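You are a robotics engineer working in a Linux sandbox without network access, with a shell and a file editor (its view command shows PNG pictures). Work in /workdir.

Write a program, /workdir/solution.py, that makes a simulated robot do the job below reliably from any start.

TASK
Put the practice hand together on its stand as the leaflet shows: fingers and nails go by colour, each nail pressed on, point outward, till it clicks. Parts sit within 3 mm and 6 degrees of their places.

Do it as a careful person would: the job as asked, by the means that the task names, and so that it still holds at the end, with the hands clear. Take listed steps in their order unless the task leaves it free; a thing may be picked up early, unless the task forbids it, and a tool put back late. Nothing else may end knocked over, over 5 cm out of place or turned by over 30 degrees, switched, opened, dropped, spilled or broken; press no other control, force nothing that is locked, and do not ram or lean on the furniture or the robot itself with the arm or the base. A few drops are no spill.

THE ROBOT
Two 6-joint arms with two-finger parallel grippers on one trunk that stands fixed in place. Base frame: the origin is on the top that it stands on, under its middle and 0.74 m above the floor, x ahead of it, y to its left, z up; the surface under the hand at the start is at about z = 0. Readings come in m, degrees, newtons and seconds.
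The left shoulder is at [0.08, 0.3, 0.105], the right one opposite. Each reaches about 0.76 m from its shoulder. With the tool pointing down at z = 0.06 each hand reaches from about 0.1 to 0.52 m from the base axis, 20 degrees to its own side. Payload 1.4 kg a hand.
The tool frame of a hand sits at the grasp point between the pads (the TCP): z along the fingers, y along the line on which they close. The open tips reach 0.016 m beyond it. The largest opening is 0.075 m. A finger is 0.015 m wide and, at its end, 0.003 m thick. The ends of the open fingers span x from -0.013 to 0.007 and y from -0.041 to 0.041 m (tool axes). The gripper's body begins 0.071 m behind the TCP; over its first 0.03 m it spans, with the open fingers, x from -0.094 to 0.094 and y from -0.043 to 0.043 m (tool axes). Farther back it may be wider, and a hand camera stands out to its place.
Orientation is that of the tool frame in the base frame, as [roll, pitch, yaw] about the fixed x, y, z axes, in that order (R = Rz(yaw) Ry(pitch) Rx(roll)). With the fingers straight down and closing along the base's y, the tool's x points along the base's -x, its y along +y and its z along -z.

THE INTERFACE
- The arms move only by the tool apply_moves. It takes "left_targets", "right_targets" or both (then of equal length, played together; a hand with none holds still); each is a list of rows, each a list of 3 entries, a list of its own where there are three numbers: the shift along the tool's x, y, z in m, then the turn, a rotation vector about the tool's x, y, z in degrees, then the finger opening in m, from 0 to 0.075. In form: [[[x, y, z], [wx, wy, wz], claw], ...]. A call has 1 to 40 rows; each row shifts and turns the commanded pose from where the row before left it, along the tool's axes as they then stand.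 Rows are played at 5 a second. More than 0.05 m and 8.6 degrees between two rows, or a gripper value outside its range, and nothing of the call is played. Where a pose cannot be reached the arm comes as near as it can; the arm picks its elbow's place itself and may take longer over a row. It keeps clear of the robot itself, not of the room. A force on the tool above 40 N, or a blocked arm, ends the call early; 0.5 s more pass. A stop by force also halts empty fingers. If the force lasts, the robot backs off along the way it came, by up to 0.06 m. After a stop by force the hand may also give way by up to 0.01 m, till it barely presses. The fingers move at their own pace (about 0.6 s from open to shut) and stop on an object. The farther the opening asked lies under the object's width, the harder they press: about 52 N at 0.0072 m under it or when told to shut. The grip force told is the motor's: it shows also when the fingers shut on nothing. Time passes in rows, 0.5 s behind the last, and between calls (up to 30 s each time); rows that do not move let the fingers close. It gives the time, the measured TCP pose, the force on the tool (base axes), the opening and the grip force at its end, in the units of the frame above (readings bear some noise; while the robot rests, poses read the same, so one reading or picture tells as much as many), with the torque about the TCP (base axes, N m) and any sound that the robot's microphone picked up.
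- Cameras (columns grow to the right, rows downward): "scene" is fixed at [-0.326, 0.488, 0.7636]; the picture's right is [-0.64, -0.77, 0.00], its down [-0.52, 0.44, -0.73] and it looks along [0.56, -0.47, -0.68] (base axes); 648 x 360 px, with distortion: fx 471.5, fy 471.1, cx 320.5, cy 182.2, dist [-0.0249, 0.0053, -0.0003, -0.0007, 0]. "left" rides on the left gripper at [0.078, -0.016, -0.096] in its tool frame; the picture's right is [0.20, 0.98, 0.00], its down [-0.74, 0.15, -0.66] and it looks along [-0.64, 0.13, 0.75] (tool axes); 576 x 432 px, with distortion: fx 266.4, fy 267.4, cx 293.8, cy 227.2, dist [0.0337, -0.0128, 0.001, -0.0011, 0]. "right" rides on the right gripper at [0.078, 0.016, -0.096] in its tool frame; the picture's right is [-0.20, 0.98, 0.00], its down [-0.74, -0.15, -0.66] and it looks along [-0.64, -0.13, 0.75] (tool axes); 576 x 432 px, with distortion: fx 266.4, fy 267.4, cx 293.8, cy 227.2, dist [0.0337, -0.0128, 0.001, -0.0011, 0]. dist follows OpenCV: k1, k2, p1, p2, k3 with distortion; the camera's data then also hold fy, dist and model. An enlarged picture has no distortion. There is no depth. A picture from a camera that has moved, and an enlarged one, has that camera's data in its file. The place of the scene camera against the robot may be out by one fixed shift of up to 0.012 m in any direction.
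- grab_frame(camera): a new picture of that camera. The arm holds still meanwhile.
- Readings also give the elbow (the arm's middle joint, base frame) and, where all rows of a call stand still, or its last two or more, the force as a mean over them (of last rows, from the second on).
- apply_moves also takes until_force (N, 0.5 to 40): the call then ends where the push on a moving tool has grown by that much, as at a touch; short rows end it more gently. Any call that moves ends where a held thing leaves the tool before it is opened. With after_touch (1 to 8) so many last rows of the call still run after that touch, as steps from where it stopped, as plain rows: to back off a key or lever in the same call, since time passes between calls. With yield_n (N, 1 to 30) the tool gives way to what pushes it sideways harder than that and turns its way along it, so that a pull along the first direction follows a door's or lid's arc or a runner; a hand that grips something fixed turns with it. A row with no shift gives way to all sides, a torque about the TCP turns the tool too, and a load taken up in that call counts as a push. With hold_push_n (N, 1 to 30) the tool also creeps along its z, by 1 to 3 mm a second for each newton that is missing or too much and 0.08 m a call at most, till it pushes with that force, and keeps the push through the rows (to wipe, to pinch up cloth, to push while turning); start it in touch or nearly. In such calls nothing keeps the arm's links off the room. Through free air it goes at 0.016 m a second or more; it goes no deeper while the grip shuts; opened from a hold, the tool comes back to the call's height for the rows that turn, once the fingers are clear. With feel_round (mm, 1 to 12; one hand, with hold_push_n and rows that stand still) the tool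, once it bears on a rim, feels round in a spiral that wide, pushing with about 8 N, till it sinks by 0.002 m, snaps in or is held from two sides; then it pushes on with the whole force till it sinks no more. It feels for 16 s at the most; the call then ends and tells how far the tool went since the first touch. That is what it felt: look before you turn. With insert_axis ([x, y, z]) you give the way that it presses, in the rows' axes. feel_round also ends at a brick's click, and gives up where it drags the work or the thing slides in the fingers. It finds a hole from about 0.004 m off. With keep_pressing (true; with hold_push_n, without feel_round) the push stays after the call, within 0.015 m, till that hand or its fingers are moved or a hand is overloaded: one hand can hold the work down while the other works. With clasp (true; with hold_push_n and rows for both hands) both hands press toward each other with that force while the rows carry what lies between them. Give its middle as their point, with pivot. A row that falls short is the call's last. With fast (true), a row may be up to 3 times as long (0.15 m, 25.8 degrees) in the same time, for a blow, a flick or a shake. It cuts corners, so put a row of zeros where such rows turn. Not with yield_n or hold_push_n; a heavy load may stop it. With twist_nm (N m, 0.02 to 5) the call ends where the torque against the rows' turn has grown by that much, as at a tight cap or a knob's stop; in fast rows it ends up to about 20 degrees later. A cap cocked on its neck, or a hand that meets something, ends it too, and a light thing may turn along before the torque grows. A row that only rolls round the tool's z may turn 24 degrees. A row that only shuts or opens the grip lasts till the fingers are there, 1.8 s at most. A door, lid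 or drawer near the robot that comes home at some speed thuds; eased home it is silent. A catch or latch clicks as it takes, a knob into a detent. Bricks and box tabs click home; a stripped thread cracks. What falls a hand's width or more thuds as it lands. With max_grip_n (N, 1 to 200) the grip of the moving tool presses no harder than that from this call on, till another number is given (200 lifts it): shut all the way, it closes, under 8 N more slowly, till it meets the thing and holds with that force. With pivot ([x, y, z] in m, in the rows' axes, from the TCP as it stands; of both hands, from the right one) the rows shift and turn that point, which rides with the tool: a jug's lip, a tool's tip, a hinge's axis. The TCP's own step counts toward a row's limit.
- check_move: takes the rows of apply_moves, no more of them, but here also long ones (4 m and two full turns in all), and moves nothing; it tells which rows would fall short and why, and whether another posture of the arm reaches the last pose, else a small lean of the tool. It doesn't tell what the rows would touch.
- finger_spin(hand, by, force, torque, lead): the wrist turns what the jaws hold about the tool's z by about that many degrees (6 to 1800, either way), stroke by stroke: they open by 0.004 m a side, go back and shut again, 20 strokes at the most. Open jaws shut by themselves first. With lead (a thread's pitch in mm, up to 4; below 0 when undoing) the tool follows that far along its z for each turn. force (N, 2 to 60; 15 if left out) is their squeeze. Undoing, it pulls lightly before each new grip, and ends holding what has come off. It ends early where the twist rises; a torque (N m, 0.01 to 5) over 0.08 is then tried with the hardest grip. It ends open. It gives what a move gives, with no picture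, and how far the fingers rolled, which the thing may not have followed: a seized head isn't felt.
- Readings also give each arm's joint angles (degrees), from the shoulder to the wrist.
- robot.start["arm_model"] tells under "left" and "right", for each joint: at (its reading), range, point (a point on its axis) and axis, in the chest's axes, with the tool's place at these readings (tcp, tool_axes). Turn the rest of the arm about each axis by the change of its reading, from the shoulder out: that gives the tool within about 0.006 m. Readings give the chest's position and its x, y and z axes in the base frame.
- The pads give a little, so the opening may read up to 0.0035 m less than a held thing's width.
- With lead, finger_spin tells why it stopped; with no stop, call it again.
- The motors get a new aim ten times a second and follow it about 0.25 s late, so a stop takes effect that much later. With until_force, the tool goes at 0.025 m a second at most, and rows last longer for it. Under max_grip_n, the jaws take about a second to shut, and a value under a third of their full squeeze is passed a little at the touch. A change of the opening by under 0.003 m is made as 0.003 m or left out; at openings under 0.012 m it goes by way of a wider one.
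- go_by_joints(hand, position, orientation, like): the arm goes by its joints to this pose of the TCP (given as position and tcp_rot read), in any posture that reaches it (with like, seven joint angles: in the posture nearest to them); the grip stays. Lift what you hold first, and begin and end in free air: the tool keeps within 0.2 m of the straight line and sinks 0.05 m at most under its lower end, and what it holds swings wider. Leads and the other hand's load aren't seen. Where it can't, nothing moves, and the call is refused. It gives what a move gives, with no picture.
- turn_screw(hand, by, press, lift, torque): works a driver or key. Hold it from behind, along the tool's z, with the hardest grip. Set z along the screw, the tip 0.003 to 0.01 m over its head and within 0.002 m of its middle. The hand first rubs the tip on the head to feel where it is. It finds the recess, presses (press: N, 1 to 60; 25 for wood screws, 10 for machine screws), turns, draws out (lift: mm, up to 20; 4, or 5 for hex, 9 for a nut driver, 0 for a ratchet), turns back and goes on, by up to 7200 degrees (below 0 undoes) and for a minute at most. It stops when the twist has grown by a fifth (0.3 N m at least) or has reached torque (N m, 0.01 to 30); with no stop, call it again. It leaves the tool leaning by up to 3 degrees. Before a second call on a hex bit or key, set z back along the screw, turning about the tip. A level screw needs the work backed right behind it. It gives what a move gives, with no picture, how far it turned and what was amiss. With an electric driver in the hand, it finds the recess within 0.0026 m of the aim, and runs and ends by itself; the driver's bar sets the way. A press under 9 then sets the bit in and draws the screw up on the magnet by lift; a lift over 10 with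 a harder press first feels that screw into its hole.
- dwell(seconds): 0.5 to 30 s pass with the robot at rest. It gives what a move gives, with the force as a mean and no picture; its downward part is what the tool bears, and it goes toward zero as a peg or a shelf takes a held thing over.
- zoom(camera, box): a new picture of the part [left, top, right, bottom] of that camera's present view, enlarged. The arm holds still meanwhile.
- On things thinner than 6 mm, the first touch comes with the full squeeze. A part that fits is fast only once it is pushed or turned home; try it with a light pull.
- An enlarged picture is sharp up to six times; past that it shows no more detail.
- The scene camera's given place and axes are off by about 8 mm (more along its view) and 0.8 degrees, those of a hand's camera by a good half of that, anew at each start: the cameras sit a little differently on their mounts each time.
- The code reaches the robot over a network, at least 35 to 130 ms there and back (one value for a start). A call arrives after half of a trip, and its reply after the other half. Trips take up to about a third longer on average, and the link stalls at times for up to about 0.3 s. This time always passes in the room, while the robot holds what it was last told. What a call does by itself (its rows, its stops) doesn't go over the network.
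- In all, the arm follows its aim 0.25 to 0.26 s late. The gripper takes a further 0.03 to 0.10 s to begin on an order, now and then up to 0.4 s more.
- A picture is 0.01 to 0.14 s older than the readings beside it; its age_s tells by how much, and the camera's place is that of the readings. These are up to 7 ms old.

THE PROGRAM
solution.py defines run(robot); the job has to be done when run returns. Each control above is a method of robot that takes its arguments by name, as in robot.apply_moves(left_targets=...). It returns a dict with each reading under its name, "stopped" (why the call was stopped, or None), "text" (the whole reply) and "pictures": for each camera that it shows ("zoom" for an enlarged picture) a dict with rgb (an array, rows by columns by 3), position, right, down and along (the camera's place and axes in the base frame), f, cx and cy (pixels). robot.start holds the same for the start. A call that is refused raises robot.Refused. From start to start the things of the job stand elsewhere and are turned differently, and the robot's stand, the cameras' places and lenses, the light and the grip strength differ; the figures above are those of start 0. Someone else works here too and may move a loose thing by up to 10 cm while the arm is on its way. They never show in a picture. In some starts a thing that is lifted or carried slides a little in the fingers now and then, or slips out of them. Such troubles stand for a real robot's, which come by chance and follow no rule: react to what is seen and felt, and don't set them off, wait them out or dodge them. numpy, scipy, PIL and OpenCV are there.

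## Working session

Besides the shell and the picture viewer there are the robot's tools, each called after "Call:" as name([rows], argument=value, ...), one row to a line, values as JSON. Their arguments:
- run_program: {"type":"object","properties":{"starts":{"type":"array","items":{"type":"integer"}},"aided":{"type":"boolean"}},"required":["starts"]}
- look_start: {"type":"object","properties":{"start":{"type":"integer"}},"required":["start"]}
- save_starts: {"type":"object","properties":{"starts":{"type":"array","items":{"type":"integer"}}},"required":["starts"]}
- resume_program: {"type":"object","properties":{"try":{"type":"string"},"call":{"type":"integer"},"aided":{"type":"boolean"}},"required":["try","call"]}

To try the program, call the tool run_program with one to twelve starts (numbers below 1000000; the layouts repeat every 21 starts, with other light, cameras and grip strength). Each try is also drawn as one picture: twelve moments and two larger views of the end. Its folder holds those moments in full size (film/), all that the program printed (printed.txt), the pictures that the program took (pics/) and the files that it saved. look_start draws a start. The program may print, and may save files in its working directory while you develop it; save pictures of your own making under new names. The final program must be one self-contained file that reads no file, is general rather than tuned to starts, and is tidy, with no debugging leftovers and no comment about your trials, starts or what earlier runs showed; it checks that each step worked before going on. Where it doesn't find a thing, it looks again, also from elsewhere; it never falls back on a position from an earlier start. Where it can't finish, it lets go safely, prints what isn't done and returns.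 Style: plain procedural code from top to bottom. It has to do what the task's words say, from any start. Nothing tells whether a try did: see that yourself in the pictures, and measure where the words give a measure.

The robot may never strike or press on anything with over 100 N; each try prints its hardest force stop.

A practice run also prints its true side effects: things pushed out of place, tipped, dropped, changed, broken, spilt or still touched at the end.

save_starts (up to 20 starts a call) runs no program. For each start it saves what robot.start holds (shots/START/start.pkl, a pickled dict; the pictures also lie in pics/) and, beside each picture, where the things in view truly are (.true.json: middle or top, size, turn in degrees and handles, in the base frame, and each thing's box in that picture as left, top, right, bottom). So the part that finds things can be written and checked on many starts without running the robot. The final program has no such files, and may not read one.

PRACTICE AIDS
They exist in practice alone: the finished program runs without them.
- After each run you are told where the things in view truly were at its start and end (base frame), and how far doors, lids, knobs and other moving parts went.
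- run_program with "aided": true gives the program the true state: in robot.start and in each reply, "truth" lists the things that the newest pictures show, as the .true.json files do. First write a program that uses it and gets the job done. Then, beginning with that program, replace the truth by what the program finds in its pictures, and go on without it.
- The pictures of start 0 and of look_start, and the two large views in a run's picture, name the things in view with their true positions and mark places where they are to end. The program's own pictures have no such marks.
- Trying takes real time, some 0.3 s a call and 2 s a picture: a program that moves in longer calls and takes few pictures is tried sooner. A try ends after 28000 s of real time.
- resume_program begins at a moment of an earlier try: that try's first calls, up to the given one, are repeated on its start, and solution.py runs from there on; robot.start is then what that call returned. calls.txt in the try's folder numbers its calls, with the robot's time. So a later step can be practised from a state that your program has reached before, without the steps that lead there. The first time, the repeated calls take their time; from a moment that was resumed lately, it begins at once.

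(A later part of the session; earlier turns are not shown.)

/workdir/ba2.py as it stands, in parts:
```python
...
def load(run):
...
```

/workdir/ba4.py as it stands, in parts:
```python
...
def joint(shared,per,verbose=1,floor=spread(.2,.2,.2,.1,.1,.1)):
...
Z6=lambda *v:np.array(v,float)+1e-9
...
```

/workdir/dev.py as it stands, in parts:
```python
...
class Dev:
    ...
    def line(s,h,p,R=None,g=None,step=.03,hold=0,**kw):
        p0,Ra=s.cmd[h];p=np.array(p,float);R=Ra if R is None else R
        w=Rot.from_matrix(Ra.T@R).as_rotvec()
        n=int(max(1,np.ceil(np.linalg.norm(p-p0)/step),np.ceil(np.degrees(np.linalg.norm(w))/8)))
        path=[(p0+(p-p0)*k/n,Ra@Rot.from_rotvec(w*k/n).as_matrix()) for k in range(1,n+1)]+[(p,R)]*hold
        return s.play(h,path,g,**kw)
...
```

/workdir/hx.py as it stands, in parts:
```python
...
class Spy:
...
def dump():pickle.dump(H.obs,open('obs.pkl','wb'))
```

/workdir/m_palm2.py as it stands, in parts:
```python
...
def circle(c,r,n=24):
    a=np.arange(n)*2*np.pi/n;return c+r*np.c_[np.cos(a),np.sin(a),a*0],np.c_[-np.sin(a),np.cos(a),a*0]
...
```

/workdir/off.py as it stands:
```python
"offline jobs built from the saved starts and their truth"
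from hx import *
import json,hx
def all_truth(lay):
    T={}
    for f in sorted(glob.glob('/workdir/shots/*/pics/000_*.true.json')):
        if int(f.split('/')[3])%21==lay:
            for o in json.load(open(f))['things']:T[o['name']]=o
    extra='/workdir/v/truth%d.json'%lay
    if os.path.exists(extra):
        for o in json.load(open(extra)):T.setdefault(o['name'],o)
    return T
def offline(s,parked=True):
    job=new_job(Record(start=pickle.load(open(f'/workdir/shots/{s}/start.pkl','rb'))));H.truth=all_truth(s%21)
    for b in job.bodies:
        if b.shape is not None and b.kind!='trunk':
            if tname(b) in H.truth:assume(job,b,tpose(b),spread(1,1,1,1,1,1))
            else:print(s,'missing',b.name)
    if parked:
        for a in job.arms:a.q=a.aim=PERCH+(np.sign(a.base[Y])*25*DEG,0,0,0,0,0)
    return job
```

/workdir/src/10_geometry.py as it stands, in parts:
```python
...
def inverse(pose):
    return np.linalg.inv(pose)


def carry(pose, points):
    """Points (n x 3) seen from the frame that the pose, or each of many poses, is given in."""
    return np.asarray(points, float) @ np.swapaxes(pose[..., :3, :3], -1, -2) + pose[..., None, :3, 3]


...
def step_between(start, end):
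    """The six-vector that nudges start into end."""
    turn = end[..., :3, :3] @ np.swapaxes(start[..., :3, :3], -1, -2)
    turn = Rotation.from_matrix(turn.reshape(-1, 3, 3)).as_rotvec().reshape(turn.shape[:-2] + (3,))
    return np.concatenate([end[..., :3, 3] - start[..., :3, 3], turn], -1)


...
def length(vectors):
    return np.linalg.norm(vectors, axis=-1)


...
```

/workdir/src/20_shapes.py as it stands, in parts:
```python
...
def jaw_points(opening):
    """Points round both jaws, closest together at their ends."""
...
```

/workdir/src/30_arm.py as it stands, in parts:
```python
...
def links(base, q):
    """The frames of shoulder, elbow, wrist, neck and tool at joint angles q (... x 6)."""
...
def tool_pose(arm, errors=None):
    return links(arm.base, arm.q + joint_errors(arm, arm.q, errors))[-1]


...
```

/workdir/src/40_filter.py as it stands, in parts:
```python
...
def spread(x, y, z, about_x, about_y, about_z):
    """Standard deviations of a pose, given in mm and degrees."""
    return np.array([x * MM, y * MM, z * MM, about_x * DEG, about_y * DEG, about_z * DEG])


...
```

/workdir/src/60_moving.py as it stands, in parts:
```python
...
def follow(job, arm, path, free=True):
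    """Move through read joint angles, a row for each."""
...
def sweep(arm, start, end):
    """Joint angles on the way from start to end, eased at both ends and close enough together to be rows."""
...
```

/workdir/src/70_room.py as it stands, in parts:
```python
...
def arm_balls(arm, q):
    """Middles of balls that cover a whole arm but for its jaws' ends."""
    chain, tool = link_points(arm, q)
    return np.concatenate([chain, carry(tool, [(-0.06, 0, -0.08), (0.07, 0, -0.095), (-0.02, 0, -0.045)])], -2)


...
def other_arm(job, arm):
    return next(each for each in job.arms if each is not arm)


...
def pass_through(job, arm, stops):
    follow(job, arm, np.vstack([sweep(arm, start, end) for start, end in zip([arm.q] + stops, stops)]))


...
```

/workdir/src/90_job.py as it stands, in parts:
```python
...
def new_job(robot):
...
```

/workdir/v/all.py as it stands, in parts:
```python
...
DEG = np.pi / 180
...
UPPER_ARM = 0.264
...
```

```bash
cd /workdir && cat > ba5.py <<'E'
from ba4 import *
G=np.full((6,6),1e-9);G[0]=spread(1e-6,1e-6,3,1e-6,1,1e-6)
S2=dict(S,geo=G,give=Z6(0,.3,.3,1,1,0)*DEG,sign=Z6(0,0,0,.2,.2,.2)*DEG)
joint(S2,dict(base=spread(15,3,3,.5,.5,1e-6)))
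joint(dict(S2,gear=np.full(6,.01)),dict(base=spread(15,3,3,.5,.5,1e-6)),1)
joint(dict(S2,sin=np.full(6,DEG),cos=np.full(6,DEG)),dict(base=spread(15,3,3,.5,.5,1e-6)),0)
joint(S2,dict(base=spread(15,3,3,.5,.5,1e-6),give=Z6(0,.05,.05,.2,.2,0)*DEG),0)
joint(S2,dict(base=spread(15,3,3,.5,.5,1e-6),sin2=np.full(6,.15*DEG),cos2=np.full(6,.15*DEG)),0)
joint(S2,dict(base=spread(15,3,3,.5,.5,1e-6),sin=np.full(6,.3*DEG),cos=np.full(6,.3*DEG)),0)
E
time python3 ba5.py 031_start19 031_start1 031_start20 2>&1 | cut -c1-200 | sed 's/, \[[-0., ]*\], \[[-0., ]*\], \[[-0., ]*\].*//'
```

```text
shared ['give', 'sign', 'way', 'scale', 'shape', 'geo'] per ['base'] cost 2260 logdet 605 total 2865
   give [0.0, 0.05, -0.0, 0.37, 0.38, 0.0]
   sign [0.0, 0.0, 0.0, 0.1, 0.12, 0.03]
   way [-0.03, -0.03, -0.02, -0.02, -0.05, -0.03]
   scale [0.76, 0.22]
   shape [[-0.03, -0.39, -0.53, 0.1, -0.01, 0.1], [-0.07, 0.34, 0.67, 0.05, -0.16, -0.28]]
   geo [[0.0, 0.0, -1.23, 0.0, -0.74, 0.0]
   0l bias [0.26, 0.32, -0.07, -1.21, 0.49, 0.39]
   0r bias [0.29, 0.36, 0.66, 3.9, 0.35, 2.91]
   1l bias [-0.68, -0.11, -0.11, -2.43, -2.13, 0.06]
   1r bias [-0.35, -0.6, 0.2, 1.26, -1.06, -1.98]
   2l bias [-0.02, -0.61, 1.05, -1.46, -0.13, -1.47]
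   2r bias [-0.16, 0.02, 0.19, -2.36, -0.1, 3.96]
   0l base [[-5.73, -0.63, 1.36, 0.33, -0.02, 0.0]]
   0r base [[19.27, -1.32, -2.67, -0.38, -0.42, 0.0]]
   1l base [[-10.78, -1.37, 0.18, -0.05, 0.16, 0.0]]
   1r base [[5.26, 0.79, -0.86, -0.6, 0.31, 0.0]]
   2l base [[-2.01, -0.21, 0.81, 0.34, -0.09, 0.0]]
   2r base [[-8.92, -1.58, -0.05, -0.12, -0.13, 0.0]]
  mad [0.48, 0.51, 0.91, 0.46, 0.4, 0.41]
shared ['give', 'sign', 'way', 'scale', 'shape', 'geo', 'gear'] per ['base'] cost 2199 logdet 623 total 2822
   give [0.0, 0.08, 0.0, 0.59, 0.17, 0.0]
   sign [0.0, 0.0, 0.0, 0.09, 0.12, 0.02]
   way [-0.04, -0.03, -0.02, -0.02, -0.05, -0.03]
   scale [0.96, 0.41]
   shape [[0.04, -0.62, -0.62, 0.1, -0.01, 0.09], [0.91, 0.81, 0.69, 0.1, -0.23, -0.25]]
   geo [[0.0, 0.0, -0.67, 0.0, -0.72, 0.0]
   gear [0.09, 0.07, 0.45, 0.67, -0.02, -0.03]
   0l bias [0.32, 0.23, -0.02, -1.49, 0.48, 0.37]
   0r bias [0.33, 0.27, 0.66, 3.77, 0.36, 2.94]
   1l bias [-0.65, -0.23, -0.17, -2.63, -2.15, 0.06]
   1r bias [-0.36, -0.68, 0.21, 1.02, -1.04, -1.97]
   2l bias [-0.06, -0.76, 1.04, -1.69, -0.13, -1.5]
   2r bias [-0.21, -0.1, 0.16, -2.51, -0.11, 3.95]
   0l base [[-6.18, -0.15, 1.87, 0.34, 0.0, 0.0]]
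   0r base [[19.2, -1.82, -2.84, -0.38, -0.43, 0.0]]
   1l base [[-11.07, -1.44, 0.15, -0.01, 0.16, 0.0]]
   1r base [[4.95, 0.23, -0.68, -0.57, 0.3, 0.0]]
   2l base [[-1.68, 0.84, 1.1, 0.4, -0.08, 0.0]]
   2r base [[-9.03, -1.51, -0.25, -0.13, -0.13, 0.0]]
  mad [0.45, 0.51, 0.89, 0.46, 0.4, 0.43]
shared ['give', 'sign', 'way', 'scale', 'shape', 'geo', 'sin', 'cos'] per ['base'] cost 2183 logdet 646 total 2829
shared ['give', 'sign', 'way', 'scale', 'shape', 'geo'] per ['base', 'give'] cost 2213 logdet 634 total 2847
shared ['give', 'sign', 'way', 'scale', 'shape', 'geo'] per ['base', 'sin2', 'cos2'] cost 2062 logdet 733 total 2795
shared ['give', 'sign', 'way', 'scale', 'shape', 'geo'] per ['base', 'sin', 'cos'] cost 2073 logdet 727 total 2800
real	0m23.079s
user	0m33.997s
sys	0m0.088s
```

```bash
cd /workdir && cat > solution.py <<'E'
import sys; sys.path.insert(0,'/workdir')
from ex import *
import re
def run(robot):
    job=new_job(Spy(robot));rng=np.random.default_rng(1);L,R=job.arms;out=[]
    for a in job.arms:
        follow(job,a,sweep(a,a.q,np.r_[a.q[0],LOOKOUT[1:]]));pass_through(job,a,[PERCH,PERCH+(np.sign(a.base[Y])*25*DEG,0,0,0,0,0)])
    def probe(a,n,lo,hi,want):
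        o=other_arm(job,a);k=0
        while k<n:
            g=rng.uniform(np.maximum(JOINT_LOW,lo*DEG),np.minimum(JOINT_HIGH,hi*DEG));T=links(a.base,g)[-1]
            if T[2,3]<0.01 or T[2,2]>.3 or not want(T):continue
            k+=1;mid=np.r_[g[0],PERCH[1:3],g[3:]] if k%2 else (a.aim+g)/2
            qs=np.vstack([np.linspace(a.aim,mid,11)[1:],np.linspace(mid,g,31)[1:]]);tools=links(a.base,np.vstack([a.aim,qs]))[-1]
            st=step_between(np.eye(4),inverse(tools[:-1])@tools[1:])
            try:t=robot.check_move(**{a.side+'_targets':[[s[:3].tolist(),(s[3:]/DEG).tolist(),.04] for s in st]})['text']
            except robot.Refused as e:t='REFUSED '+str(e)
            out.append(dict(side=a.side,qs=qs,other=o.q.copy(),text=t))
    lo=np.full(6,-200.);hi=np.full(6,200.)
    probe(R,350,lo,hi,lambda T:length(T[:2,3])<.3 or length(T[:2,3]-R.base[:2])<.2)
    probe(R,150,lo,hi,lambda T:T[1,3]>0 and T[0,3]>0)
    follow(job,L,sweep(L,L.q,np.array([-45,25,75,75,0,30])*DEG+(0,-.1,-.1,0,0,0)))
    probe(R,200,lo,hi,lambda T:length(T[:3,3]-tool_pose(L)[:3,3])<.2)
    pickle.dump(out,open('probe.pkl','wb'))
E
```

```text
(no output)
```

Call:
run_program(starts=[13], aided=true)

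```text
start 13: the program ran to its end; ended at 71 s after 705 calls; force stops 0; side effects: ph leaflet is still touched; picture: runs/032_start13/film.png
truly, at the start (base frame, m): hand stand middle [0.364, -0.204, 0.015], turned 133.0 degrees; practice palm middle [0.218, 0.024, 0.011], turned 67.0 degrees; red ball thumb middle [0.679, -0.539, 0.008], turned 129.0 degrees; yellow ball finger middle [0.395, -0.441, 0.008], turned 111.0 degrees; green ball finger middle [0.569, -0.578, 0.008], turned -88.0 degrees; blue ball finger middle [0.271, -0.399, 0.008], turned 113.0 degrees; purple ball finger middle [0.464, -0.508, 0.008], turned -136.0 degrees; red almond nail middle [0.469, -0.395, 0.006], turned -51.0 degrees; yellow almond nail middle [0.616, -0.529, 0.006], turned -162.0 degrees; green almond nail middle [0.541, -0.232, 0.006], turned -8.0 degrees; blue almond nail middle [0.494, -0.454, 0.006], turned 35.0 degrees; purple almond nail middle [0.547, -0.431, 0.006], turned 168.0 degrees; leaflet middle [0.484, 0.039, 0.133], turned -46.0 degrees; cotton bud pot middle [0.065, 0.631, 0.048], turned -45.0 degrees
truly, at the end (base frame, m): hand stand middle [0.363, -0.205, 0.015], turned 133.0 degrees; practice palm middle [0.218, 0.024, 0.011], turned 67.0 degrees; red ball thumb middle [0.679, -0.539, 0.008], turned 129.0 degrees; yellow ball finger middle [0.395, -0.441, 0.008], turned 111.0 degrees; green ball finger middle [0.569, -0.578, 0.008], turned -88.0 degrees; blue ball finger middle [0.271, -0.399, 0.008], turned 113.0 degrees; purple ball finger middle [0.464, -0.508, 0.008], turned -136.0 degrees; red almond nail middle [0.469, -0.395, 0.006], turned -51.0 degrees; yellow almond nail middle [0.616, -0.529, 0.006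], turned -162.0 degrees; green almond nail middle [0.541, -0.232, 0.006], turned -8.0 degrees; blue almond nail middle [0.494, -0.454, 0.006], turned 35.0 degrees; purple almond nail middle [0.547, -0.431, 0.006], turned 168.0 degrees; leaflet middle [0.473, -0.012, 0.14], turned -45.0 degrees
```

```bash
cd /workdir && cat runs/032_start13/log.txt | grep -v "check\|every row\|would" | head -5; python3 - <<'E'
import pickle,re,collections
P=pickle.load(open('runs/032_start13/probe.pkl','rb'))
c=collections.Counter(re.sub(r'[-\d.]+','#',p['text'].split('\n')[0])[:200] for p in P)
for k,v in c.most_common(12):print(v,k)
print([p['text'] for p in P if 'body' in p['text']][0][:700])
E
```

```text
[54] DESYNC left [-3.5  5.3  4.8  0.9 16.5 -0.2] at [-41.7  14.4  64.7  73.9 -16.2  30.5]
327 every row is in reach
13 right hand would fall short: row #, #, #, #, #, #, #, #, #, #, #, #, # (row #: the arm would meet the other arm; short by # m and # degrees; no clear posture reaches the last pose from here)
12 right hand would fall short: row #, #, #, #, #, #, #, #, #, #, #, #, #, #, #, #, #, #, # (row #: the arm would meet the other arm; short by # m and # degrees; no clear posture reaches the last pose fr
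12 right hand would fall short: row #, #, #, #, #, #, #, #, #, #, #, # (row #: the arm would meet the other arm; short by # m and # degrees; no clear posture reaches the last pose from here)
10 right hand would fall short: row #, #, #, #, #, #, #, #, #, #, #, #, #, # (row #: the arm would meet the other arm; short by # m and # degrees; no clear posture reaches the last pose from here)
9 right hand would fall short: row #, #, #, #, #, #, #, #, #, #, #, #, #, #, #, # (row #: the arm would meet the other arm; short by # m and # degrees; no clear posture reaches the last pose from here)
8 right hand would fall short: row #, # (row #: the arm would meet the robot's body; short by # m and # degrees; no clear posture reaches the last pose from here; it does with the tool turned by [#, #, 
8 right hand would fall short: row #, #, #, #, #, #, #, #, #, #, #, #, #, #, # (row #: the arm would meet the other arm; short by # m and # degrees; no clear posture reaches the last pose from here)
7 right hand would fall short: row #, #, #, #, #, #, #, #, #, #, #, #, #, #, #, #, #, # (row #: the arm would meet the other arm; short by # m and # degrees; no clear posture reaches the last pose from 
7 right hand would fall short: row #, #, #, #, #, #, #, #, #, #, #, #, #, #, # (row #: the arm would meet the other arm; short by # m and # degrees; no clear posture reaches the last pose from here; it 
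7 right hand would fall short: row #, #, # (row #: the arm would meet the robot's body; short by # m and # degrees; no clear posture reaches the last pose from here; it does with the tool turned by [#, 
7 right hand would fall short: row #, #, #, #, #, #, #, #, #, #, #, #, # (row #: the arm would meet the other arm; short by # m and # degrees; another posture of the arm reaches the last pose)
right hand would fall short: row 24, 25, 26, 27, 28, 29, 30, 31, 32, 33, 34, 35, 36, 37, 38, 39, 40 (row 24: the arm would meet the robot's body; short by 0.011 m and 1.0 degrees; another posture of the arm reaches the last pose)
```

```bash
cd /workdir && cat > pr1.py <<'E'
from hx import *
import re
P=pickle.load(open('runs/032_start13/probe.pkl','rb'))
R=Record(base=np.array([.06,-.3,.105]));L=Record(base=np.array([.06,.3,.105]))
ok=[];bad=[];oth=[];ok2=[]
for i,p in enumerate(P):
    m=re.search(r'\(row (\d+): ([^;)]*)',p['text']);k=int(m.group(1))-1 if m else 40
    (ok if i<500 else ok2).extend(p['qs'][:k])
    if m and 'body' in m.group(2):bad.append(p['qs'][k])
    elif m and 'other arm' in m.group(2):oth.append((p['qs'][k],p['other']))
    elif m:print(m.group(2),p['qs'][k]/DEG)
ok,bad,ok2=np.array(ok),np.array(bad),np.array(ok2)
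def pts(q):
    s,e,w,n,t=links(R.base,q);return arm_balls(R,q),t
def feats(q):
    b,t=pts(q);g=carry(t,np.vstack([GRIPPER_POINTS,jaw_points(.04)]));s=links(R.base,q)[0]
    pole=length(b[...,:2]);gp=length(g[...,:2]).min(-1);own=length((g-R.base)[...,:2]).min(-1)
    gl=carry(inverse(s),g) if g.ndim==2 else np.einsum('nij,nkj->nki',inverse(s)[:,:3,:3],g)+inverse(s)[:,None,:3,3]
    up=length(gl-np.clip(gl,(0,0,0),(0,0,UPPER_ARM))).min(-1);foot=length((g-L.base)[...,:2]).min(-1)
    return np.c_[pole[:,:9].min(-1),pole[:,9:12].min(-1),gp,own,up,foot]*1000
if __name__=='__main__':
    F=feats(bad);o=np.argsort(-np.minimum(F[:,2],np.minimum(F[:,0],F[:,1])))
    print(len(bad),'pole-links pole-wrist pole-grip ownbase upperarm otherfoot')
    for k in o[::2]:print(F[k].round(),(bad[k]/DEG).round(),(links(R.base,bad[k])[-1][:3,3]*1000).round())
    print(np.percentile(feats(ok),[0,.1,1],axis=0))
    d=lambda q,o:length(arm_balls(R,q)[:,:,None]-arm_balls(L,o)).min((1,2))*1000
    print('other bad',np.sort([d(q[None],o)[0] for q,o in oth]).round());print('ok',np.percentile(d(ok2,P[-1]['other']),[0,1,5]))
E
python3 pr1.py
```

```text
138 pole-links pole-wrist pole-grip ownbase upperarm otherfoot
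[369. 524. 374.  71.  73. 671.] [-104.   22.  129.   80.  -68.  -85.] [ 156. -479.   57.]
[411. 426. 287.  26.  47. 590.] [-129.   69.  123.   83.    4.  -24.] [  11. -313.    8.]
[153. 130. 157. 199. 197. 391.] [130.  -5.  86.  53. -37.  11.] [-242. -106.  296.]
[155. 120. 115. 181. 322. 339.] [117.  -6.  63. -19. -62.  -4.] [-204. -105.  648.]
[192. 120.  96. 167. 203. 396.] [106.  -9.  56.  33. -80.  12.] [-157. -137.  552.]
[207. 151.  86. 156. 327. 389.] [116. -13.  61.  -2. -31.  52.] [-161. -112.  688.]
[167. 113.  82. 101. 194. 375.] [106.  -4.  50.   1. -80.  89.] [-155. -168.  621.]
[122.  80. 167. 191. 211. 384.] [122.  -9. 105. -22. -73. 114.] [-248. -131.  438.]
[200. 127.  77. 144. 185. 381.] [102.  -6.  46.  33. -75.  29.] [-145. -131.  584.]
[171. 116.  67. 155. 211. 370.] [ 91.  -2.  45.  -9. -77.  57.] [-114. -102.  635.]
[222. 196.  64. 172.  89. 329.] [ 55.  36. 117.  77. -48.  22.] [ 51. -76.  49.]
[ 70.  63. 100. 369. 344. 227.] [113.   2.  87.   9. -11.  11.] [-176.  142.  355.]
[229. 144.  61. 161. 288. 367.] [106. -10.  48.  21. -35.  69.] [-131. -100.  678.]
[137. 184.  59. 346. 217. 111.] [ 75.  40.  98.  21. -65.  82.] [  8. 156.  61.]
[ 56.  96.  57. 362. 241. 134.] [112.  23.  50.  77.  25. -87.] [ -2. 152. 293.]
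[109. 105.  54. 121. 133. 315.] [ 81.  26. 118.  81. -15. -78.] [  84. -153.   11.]
[ 53.  75. 149. 384. 305.  63.] [ 92.  30. 125. -54.  49.  79.] [143. 224.  88.]
[249. 172.  51. 155. 305. 335.] [139. -10.  48.  31.  51.  24.] [-70. -33. 628.]
[ 88. 117.  47. 132. 255. 327.] [102.   7.  47. -78. -80. -30.] [-140. -135.  686.]
[ 64.  96.  45. 350. 292. 110.] [113.  24.  34.  35.  66.  39.] [  3. 184. 487.]
[240. 160.  43. 141. 335. 331.] [130. -10.  48.  17.  39.  49.] [-56. -36. 701.]
[ 41.  77.  59. 312. 261. 150.] [ 94.   9.  81. -26. -57.  71.] [-129.  116.  473.]
[ 50.  47.  37. 328. 309. 132.] [108.   0. 116. -46.  61. -17.] [ 79. 142. 322.]
[ 35.  66.  66. 272. 271. 161.] [ 95.  21. 123.  -8.  74.  19.] [184.  85.  66.]
[232. 140.  33. 186. 341. 307.] [116. -10.  48.  31.  -7. -79.] [-57. -13. 675.]
[ 72.  46.  31. 181. 167. 329.] [102.  -7. 121.  70.  16. -79.] [ 99. -73. 103.]
[214. 123.  30. 218. 289. 297.] [125. -12.  60.  41.  30.  28.] [-81.  11. 540.]
[ 29.  76. 152. 410. 316.  61.] [  96.   27.  119.  -46.   27. -103.] [117. 238. 143.]
[204. 137.  27. 176. 302. 294.] [135. -10.  66.   1.  68.  84.] [-48.   4. 646.]
[172.  88.  26. 112. 243. 330.] [ 96.   5.  30.  66. -76. 107.] [-133. -111.  601.]
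[184. 155.  23. 174. 308. 309.] [138.   0.  69. -65.  45. -45.] [-48. -15. 679.]
[101. 150.  22. 326. 289. 124.] [ 82.  25. 100.  28.  -0.  52.] [ 87. 151.  24.]
[233. 142.  19. 172. 321. 310.] [118. -10.  48.  25.   6. -14.] [-61. -14. 666.]
[ 68.  56.  19. 280. 254. 170.] [ 91.   2.  77.  48. -24.  59.] [-51. 110. 327.]
[ 91.  88.  18. 215. 182. 175.] [ 84.  14. 110.  36. -42.   2.] [-18.  54.  75.]
[ 17.  78.  35. 341. 241. 182.] [100.  23.  71.  77. -36. -77.] [-72.  82. 160.]
[168. 142.  15. 138. 367. 286.] [123.  -4.  57. -36.   9. -27.] [-48. -53. 778.]
[189. 153.  14. 129. 111. 271.] [ 63.  -1. 129.  36. -76. -21.] [ 28. -15. 130.]
[ 58.  13.  58. 245. 232. 180.] [102.  -2. 126. -17.  57. -89.] [145.  95. 241.]
[198. 100.  12. 188. 312. 259.] [ 96.  -7.  49.  26. -43. -96.] [-57.   5. 677.]
[153.  92.  12. 140. 139. 302.] [119.  -4.  60.  81.  16. -10.] [-34. -14. 356.]
[135.  88.  10. 160. 158. 241.] [ 78. -11. 119.  33. -56.  35.] [-29.  11. 210.]
[ 17.  39.  10. 273. 190. 222.] [100.  22.  93.  82.  34. -60.] [132.   7. 124.]
[ 97.  43.  10. 262. 265. 173.] [112. -11. 107.  17.  28. -51.] [ 12. 110. 289.]
[ 29.  69.   9. 289. 255. 148.] [ 96.   9.  95.  28. -36.  -7.] [-80. 129. 191.]
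[ 94.  82.   9. 173. 257. 223.] [ 88.   3.  65. -76. -72.  26.] [-95. -36. 629.]
[ 48.  16.   9. 252. 220. 224.] [96.  5. 73. 82. 33. 66.] [ 84.  36. 253.]
[ 96.  99.   8. 149. 291. 276.] [101.  -1.  64. -66. -59. -44.] [-110.  -95.  718.]
[132.  53.   7. 158. 151. 278.] [100.  -3.  58.  75. -34.  23.] [-97. -22. 394.]
[105.  45.   7. 152. 153. 261.] [116.  -4.  81.  67.  66. -47.] [ 89.  14. 376.]
[100.  68.   6. 212. 292. 271.] [119.   4.  69. -66.  48.  64.] [  2.   7. 709.]
[ 81.  57.   6. 224. 184. 198.] [115.   5.  68.  52.  59. -45.] [ 55.  86. 394.]
[232. 128.   5. 175. 270. 283.] [118. -10.  48.  52.  47.  93.] [  3.   6. 597.]
[ 10.  38.   5. 230. 158. 181.] [100.  14.  61.  76. -16. -23.] [-33.  73. 250.]
[182. 114.   5. 196. 265. 272.] [127.  -4.  55.  -3.  54. -72.] [ 28.   5. 655.]
[138.  80.   5. 186. 292. 236.] [ 82.   3.  51. -22. -78.  25.] [-67.  -4. 618.]
[163.  69.   5. 228. 266. 227.] [116. -18.  89.  31.  26. -41.] [ -5.  60. 415.]
[228. 147.   5. 145. 325. 310.] [101. -10.  48.  17. -45. -12.] [-100.  -62.  673.]
[180.  69.   4. 244. 342. 247.] [104.  -8.  56.  29.   6.  65.] [-49.  52. 612.]
[199. 142.   4. 168. 296. 291.] [137.  -3.  54.  -5.  82.   0.] [-20.  -1. 605.]
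[173. 135.   3. 169. 172. 265.] [ 67.  -8. 128.  34. -66.  71.] [  3.   3. 196.]
[147.  79.   3. 121. 142. 305.] [117. -20. 106.  55.  52. -16.] [ 72. -20. 272.]
[114.  47.   3. 163. 162. 248.] [ 86.  -1.  68.  65. -66.  54.] [-85.  -8. 429.]
[ 89.  42.   3. 149. 142. 238.] [ 91.  -4.  82.  74. -22.  -9.] [ -4.  -1. 253.]
[ 68.  48.   3. 104.  97. 276.] [ 94.  -4.  97.  81.  -8. -11.] [ 29. -72. 175.]
[140.  94.   2. 206. 239. 224.] [126. -10.  96. -15.  63. -81.] [  9.  60. 470.]
[130.  59.   2. 204. 197. 236.] [120.  -0.  61.  18.  79. -36.] [ 60.  37. 521.]
[107.  84.   1. 264. 238. 184.] [ 81.   2. 121.  10. -65. 107.] [-52.  76. 221.]
[165. 132.   0. 129. 123. 261.] [ 69.  -6. 117.  56. -53.  29.] [ 12. -22. 175.]
[[ 2.1  0.5  0.3  1.   3.6 24.1]
 [10.7  8.4  0.9  4.3 30.5 42.9]
 [36.3 26.1  2.6 27.5 89.1 82.5]]
other bad [ 22.  23.  29.  31.  33.  35.  35.  36.  38.  39.  41.  42.  44.  45.  46.  48.  50.  51.  52.  52.  53.  54.  55.  57.  58.  60.  61.  62.  62.  63.  64.  64.  64.  65.  65.  66.  67.  68.  69.
  71.  71.  71.  72.  73.  73.  74.  74.  74.  74.  75.  75.  75.  77.  77.  79.  79.  79.  79.  80.  81.  82.  82.  83.  83.  83.  85.  85.  86.  86.  86.  87.  87.  88.  88.  88.  89.  89.  89.
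  90.  90.  90.  90.  91.  91.  91.  92.  92.  92.  92.  93.  93.  94.  94.  94.  94.  94.  96.  96.  96.  97.  97.  98.  98.  98.  98.  99.  99.  99. 100. 100. 100. 101. 101. 101. 101. 101. 102.
 102. 102. 103. 103. 103. 103. 103. 104. 104. 104. 105. 105. 105. 105. 106. 106. 106. 106. 107. 107. 107. 107. 107. 108. 109. 110. 110. 110. 111. 111. 111. 111. 112. 112. 112. 113. 113. 113. 113.
 113. 114. 114. 115. 115. 116. 116. 117. 117. 117. 117. 117. 118. 118. 118. 118. 118. 119. 119. 119. 120. 121. 121. 121. 121. 122. 123. 123. 123. 123. 124. 124. 125. 125. 125. 126. 126. 126. 127.
 127. 129. 129. 130. 132. 132. 132. 133. 133. 133. 134. 135. 136. 136. 136. 137. 138. 141. 141. 141. 142. 143. 146. 147. 148. 149. 149. 149. 151. 151. 152. 153. 159. 159. 164. 168. 170. 171. 173.
 173.]
ok [ 31.7  73.3 109. ]
```

```bash
cd /workdir && awk '{ if ($0 ~ /5[12][0-9]\.[0-9]/) print }' runs/030_start19/calls.txt | cut -c1-200 | head -12; python3 - <<'E'
from pr1 import *
import matplotlib
E
python3 - <<'E'
from pr1 import *
for q in ([84,49.5,39.6,83,18.5,-100],[-1.7,-14.3,131.6,71.3,-1.8,-2.9],[104.1,-11.9,129.3,70.6,14.5,18.7],[135.6,-.9,45.8,61.8,4.5,28.6]):
    q=np.array([q])*DEG;print(feats(q).round(),(links(R.base,q)[-1][0,:3,3]*1000).round(),(links(R.base,q)[3][0,:3,3]*1000).round())
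F=feats(ok);B=feats(bad)
im=np.full((500,1000,3),255,np.uint8)
for Q,col,r in ((ok,(0,160,0),1),(bad,(0,0,255),3)):
    b,t=pts(Q);g=carry(t,np.vstack([GRIPPER_POINTS,jaw_points(.04)]))
    for off,S in ((0,b),(500,g)):
        k=length(S[...,:2]).argmin(1);p=S[np.arange(len(S)),k]
        for x in p:
            d=length(x[:2])
            if d<.24:cv2.circle(im,(int(off+d*2000),int(499-x[2]*600)),r,col,-1)
for x in range(0,1000,100):cv2.line(im,(x,0),(x,499),(200,200,200))
for z in range(0,500,60):cv2.line(im,(0,499-z),(999,499-z),(200,200,200))
cv2.imwrite('v/a.png',im)
E
```

```text
498 510.0 s apply_moves
499 510.8 s apply_moves
500 511.5 s apply_moves
501 512.3 s apply_moves
502 513.0 s apply_moves
503 513.8 s apply_moves
504 514.6 s apply_moves
505 515.3 s apply_moves
506 516.7 s apply_moves
507 518.8 s apply_moves
508 519.8 s apply_moves
509 520.5 s apply_moves
[[ 92. 204. 157. 433. 229.  81.]] [206. 190. 125.] [110. 172. 267.]
[[299. 389. 281.  26.  24. 569.]] [ 181. -301.   71.] [ 249. -306.  229.]
[[ 96.  75.  59.  34.  29. 361.]] [  54. -161.   73.] [  11. -106.  231.]
[[203. 169. 107. 228. 215. 374.]] [-207.  -49.  478.] [ -95. -148.  564.]Traceback (most recent call last):
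  File "<stdin>", line 2, in <module>
ModuleNotFoundError: No module named 'matplotlib'
```

View /workdir/v/a.png

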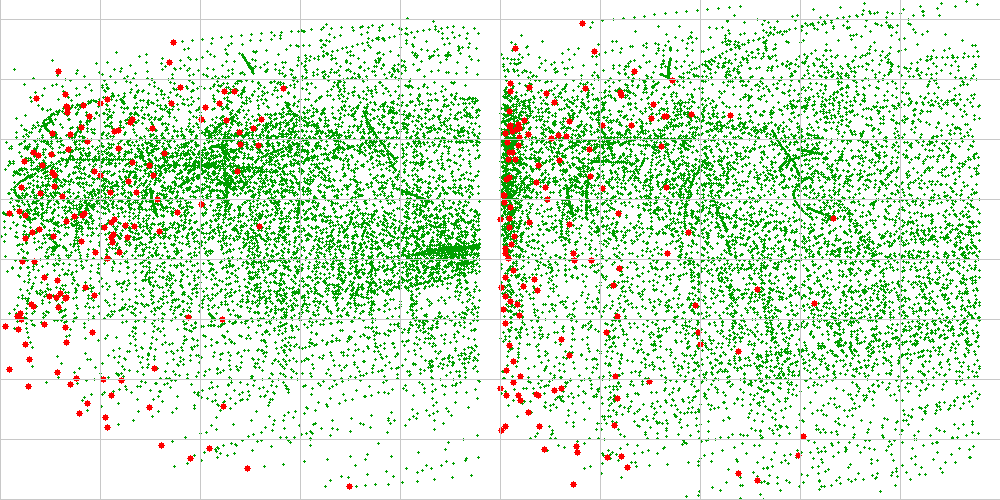

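```bash
cd /workdir && cp -r src src_old3 && cat refine.py r_fing.py; grep -n "\.base\b" src/*.py ex.py hx.py mock.py off.py | cut -c1-170; ls runs/031_start19/pics | head -5; ls runs/031_start19/pics | wc -l
```

```text
from hx import *
import hx
from mont import mont
def loadviews(pat,kind,least=.65):
    V=[]
    for f in sorted(glob.glob(pat)):
        d=pickle.load(open(f,'rb'))
        if kind in d['name'] and d['match']>least and not d['held']:
            v=Record(**d);v.image=v.image.astype(np.float32)/255;v.rel0=v.rel.copy();V.append(v)
    return V
def refine(V,make,x0,sd,extra=lambda x:[],posesd=spread(3,3,3,1.5,1.5,1.5),reaches=(1.2,.8,.6,.5,.5)):
    x=x0.copy();job=Record(bodies=[])
    for reach in reaches:
        shp={n:make(x,n) for n in {v.name for v in V}}
        for v in V:
            v.obs=[]
            for k,m in enumerate(shp[v.name].marks):
                b=Record(kind='x',shape=Record(marks=[m],solids=shp[v.name].solids));line=outline(job,v,b,v.rel)
                if len(line.points)<2:continue
                sc=v.focal/carry(v.rel,line.points)[:,2];u=project(v,carry(v.rel,line.points));o,s=find_edges(v,u,line,np.maximum(reach*MM*sc,2))
                g=s>.03;v.obs.append((k,line.normals[g],((u*line.normals).sum(1)+o)[g],(sc*MM*.15)[g]))
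        def res(v,S,T):return np.concatenate([((project(v,carry(T,S[v.name].marks[k].corners))@n.T).max(0)-e)/s for k,n,e,s in v.obs])
        for it in range(3):
            S=[{n:make(x+d,n,True) for n in shp} for d in np.vstack([0*x,np.eye(len(x))*.02])]
            A=np.diag(1/sd**2);b=-(x-x0)/sd**2;keep=[];allr=[]
            e=np.array(extra(x));Je=np.array([(np.array(extra(x+d))-e)/.02 for d in np.eye(len(x))*.02]).T
            if len(e):A=A+Je.T@Je;b=b-Je.T@e
            for v in V:
                r=res(v,S[0],v.rel);Jx=np.array([(res(v,s,v.rel)-r)/.02 for s in S[1:]]).T;Jp=np.array([(res(v,S[0],nudged(v.rel,d))-r)/1e-5 for d in np.eye(6)*1e-5]).T
                w=1/(1+(r/2.5)**2)**2/4;Pp=Jp.T@(w[:,None]*Jp)+np.diag(1/posesd**2);Px=Jp.T@(w[:,None]*Jx);bp=-Jp.T@(w*r)-step_between(v.rel0,v.rel)/posesd**2
                A=A+Jx.T@(w[:,None]*Jx)-Px.T@np.linalg.solve(Pp,Px);b=b-Jx.T@(w*r)-Px.T@np.linalg.solve(Pp,bp);keep.append((Pp,Px,bp));allr.append(r)
            dx=np.linalg.solve(A+np.eye(len(x))*2,b);x=x+dx
            for v,(Pp,Px,bp) in zip(V,keep):v.rel=nudged(v.rel,np.linalg.solve(Pp,bp-Px@dx))
        print(reach,'median mm',np.median(np.abs(np.concatenate(allr)))*.15)
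    return x,{n:make(x,n) for n in shp}
def show(V,shp,out,cols=4,w=450):
    mont([overlay(Record(bodies=[]),v,Record(kind='x',shape=shp[v.name]),v.rel) for v in V],out,cols,w)
from refine import *
V=loadviews('runs/014*/f*.pkl','finger');print(len(V))
ZS=np.array([0,.08,.25,.5,.7,.85,.95,1]);ZB=np.array([0,2,5,8,10,12,14,15.3,16])
def make(x,name,fast=False):
    i=COLOURS.index(name.split()[0]);slot=x[i];wb=x[5+i];ws,top,bed,sw,sl,wt,tipl=x[10:17];ins=x[17:25];tin=x[25:33];rad=x[33:42];nose=x[42:46]
    sec=lambda y,w,t,I:[(s*(w/2-d),y,t*z) for z,d in zip(ZS,I) for s in(-1,1)]
    ball=np.vstack([ring(0,0,z*x[46]/16,r,24) for z,r in zip(ZB,rad)])
    body=sec(16,wb,top,ins)+sec(slot-10.5,ws,top,ins)
    tip=[c for y,w in ((slot-10.5,wt),(slot+3,nose[0]),(slot+7,nose[1]),(slot+9.5,nose[2]),(slot+tipl,nose[3])) for c in sec(y,w,bed,tin)]
    M=[mark(ball,name.split()[0],32,.15,lambda at:at[:,Y]<3.5*MM),mark(box((-sw,sw),(slot-sl,slot+sl),(bed,)),'dark',28),
       mark(body,'skin',40,.25,lambda at:np.abs(at[:,Y]/MM-(slot+5.5)/2)<(slot-30)/2),mark(tip,'skin',40,.25,lambda at:at[:,Y]>(slot-9)*MM)]
    return Record(marks=M) if fast else shape([ball,box((-4.1,4.1),(4,14),(0,12)),body,tip],M)
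x0=np.r_[45.6,65.6,74.6,67.6,51.6,17.4,17,17.4,16.8,16,15.6,16,11.5,2.1,4.8,15.5,11,[2.5,.8,0,0,.2,1.2,2.8,4.5],[2,.7,0,0,0,.2,.8,2],[3.5,4.6,5.7,6.3,6.4,5.9,4.6,2.9,.5],15.3,13.8,9.8,4.4,16]
sd=np.r_[[1]*17,[1.5]*16,[1]*9,[2]*4,1]
x,shp=refine(V,make,x0,sd,lambda x:[(x[:5].mean()+x[16]+x[37]-78.4)*5,x[20]*20,x[28]*20,(x[11]+x[46]-32)*3])
print(x[:5],x[5:10],x[10:17],x[17:25],x[25:33],x[33:42],x[42:],sep='\n')
d=np.array([step_between(v.rel0,v.rel) for v in V]);print(mmdeg(d.mean(0)),mmdeg(d.std(0)))
show(V[1::4][:12],shp,'v/a.png')
src/30_arm.py:79:    total = errors[..., :6] + errors[..., 6:12] + droop(arm.base, q)
src/30_arm.py:85:    return links(arm.base, arm.q + joint_errors(arm, arm.q, errors))[-1]
src/30_arm.py:90:    q = joints_for(arm.base, tool)
src/50_seeing.py:16:        note_joints(job, camera.hand, joints_for(camera.hand.base, read))
src/60_moving.py:15:    tools = links(arm.base, corners)[-1]
src/60_moving.py:19:    tools = links(arm.base, np.vstack([arm.aim] + between))[-1]
src/60_moving.py:33:    reached = joints_for(arm.base, read_pose(reply, arm.side))
src/60_moving.py:84:    tools = links(arm.base, np.linspace(start, end, 21))[-1]
src/60_moving.py:93:    places = carry(links(arm.base, arm.q + np.vstack([np.zeros(6), 1e-6 * np.eye(6)]))[-1], [spot])[:, 0]
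src/70_room.py:68:    shoulder, elbow, wrist, neck, tool = links(arm.base, q)
src/70_room.py:109:    end_tips, end_gaps = links(arm.base, ends)[-1][:, :3, 3], travel_gaps(job, room, arm, ends)
src/70_room.py:114:        away = length(links(arm.base, q)[-1][:, None, :3, 3] - end_tips)
src/70_room.py:156:    rest = PERCH + (np.sign(arm.base[Y]) * 25 * DEG, 0, 0, 0, 0, 0)
src/80_planning.py:56:    q = joints_for(arm.base, np.stack([flat, raised(flat, handling.rise)]))
src/80_planning.py:98:    places = places[np.min([length(places - arm.base * (1, 1, 0)) for arm in job.arms], 0) < 0.55]
src/86_helping.py:61:    away = np.min([length(points - arm.base * (1, 1, 0)) for arm in job.arms], 0)
src/86_helping.py:77:    bearings = np.arctan2(*(points - arm.base).T[[Y, X]])
src/86_helping.py:101:    say('drag', arm.side, hollow * 1000, len(tools), euler(tools[0]), joints_for(arm.base, tools[0]) / DEG, route[len(tools) - 1] * 1000)
ex.py:8:        pass_through(job,a,[PERCH,PERCH+(np.sign(a.base[Y])*25*DEG,0,0,0,0,0)])
ex.py:18:        near=sorted(job.fingers,key=lambda b:abs(length(b.pose[:2,3]-a.base[:2])-.33))[:2]
ex.py:42:    a=min(job.arms,key=lambda a:abs(length(tpose(b)[:2,3]-a.base[:2])-.33)+(a.load is not None));park(job,other_arm(job,a))
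mock.py:29:                old=tool_pose(a);s.T[side]=s.T[side]@nudged(np.eye(4),np.r_[d,np.array(w)*DEG]);a.q=joints_for(a.base,s.T[side]);s.t+=.2
off.py:20:        for a in job.arms:a.q=a.aim=PERCH+(np.sign(a.base[Y])*25*DEG,0,0,0,0,0)
000_left.json
000_left.png
000_right.json
000_right.png
000_scene.json
364
```

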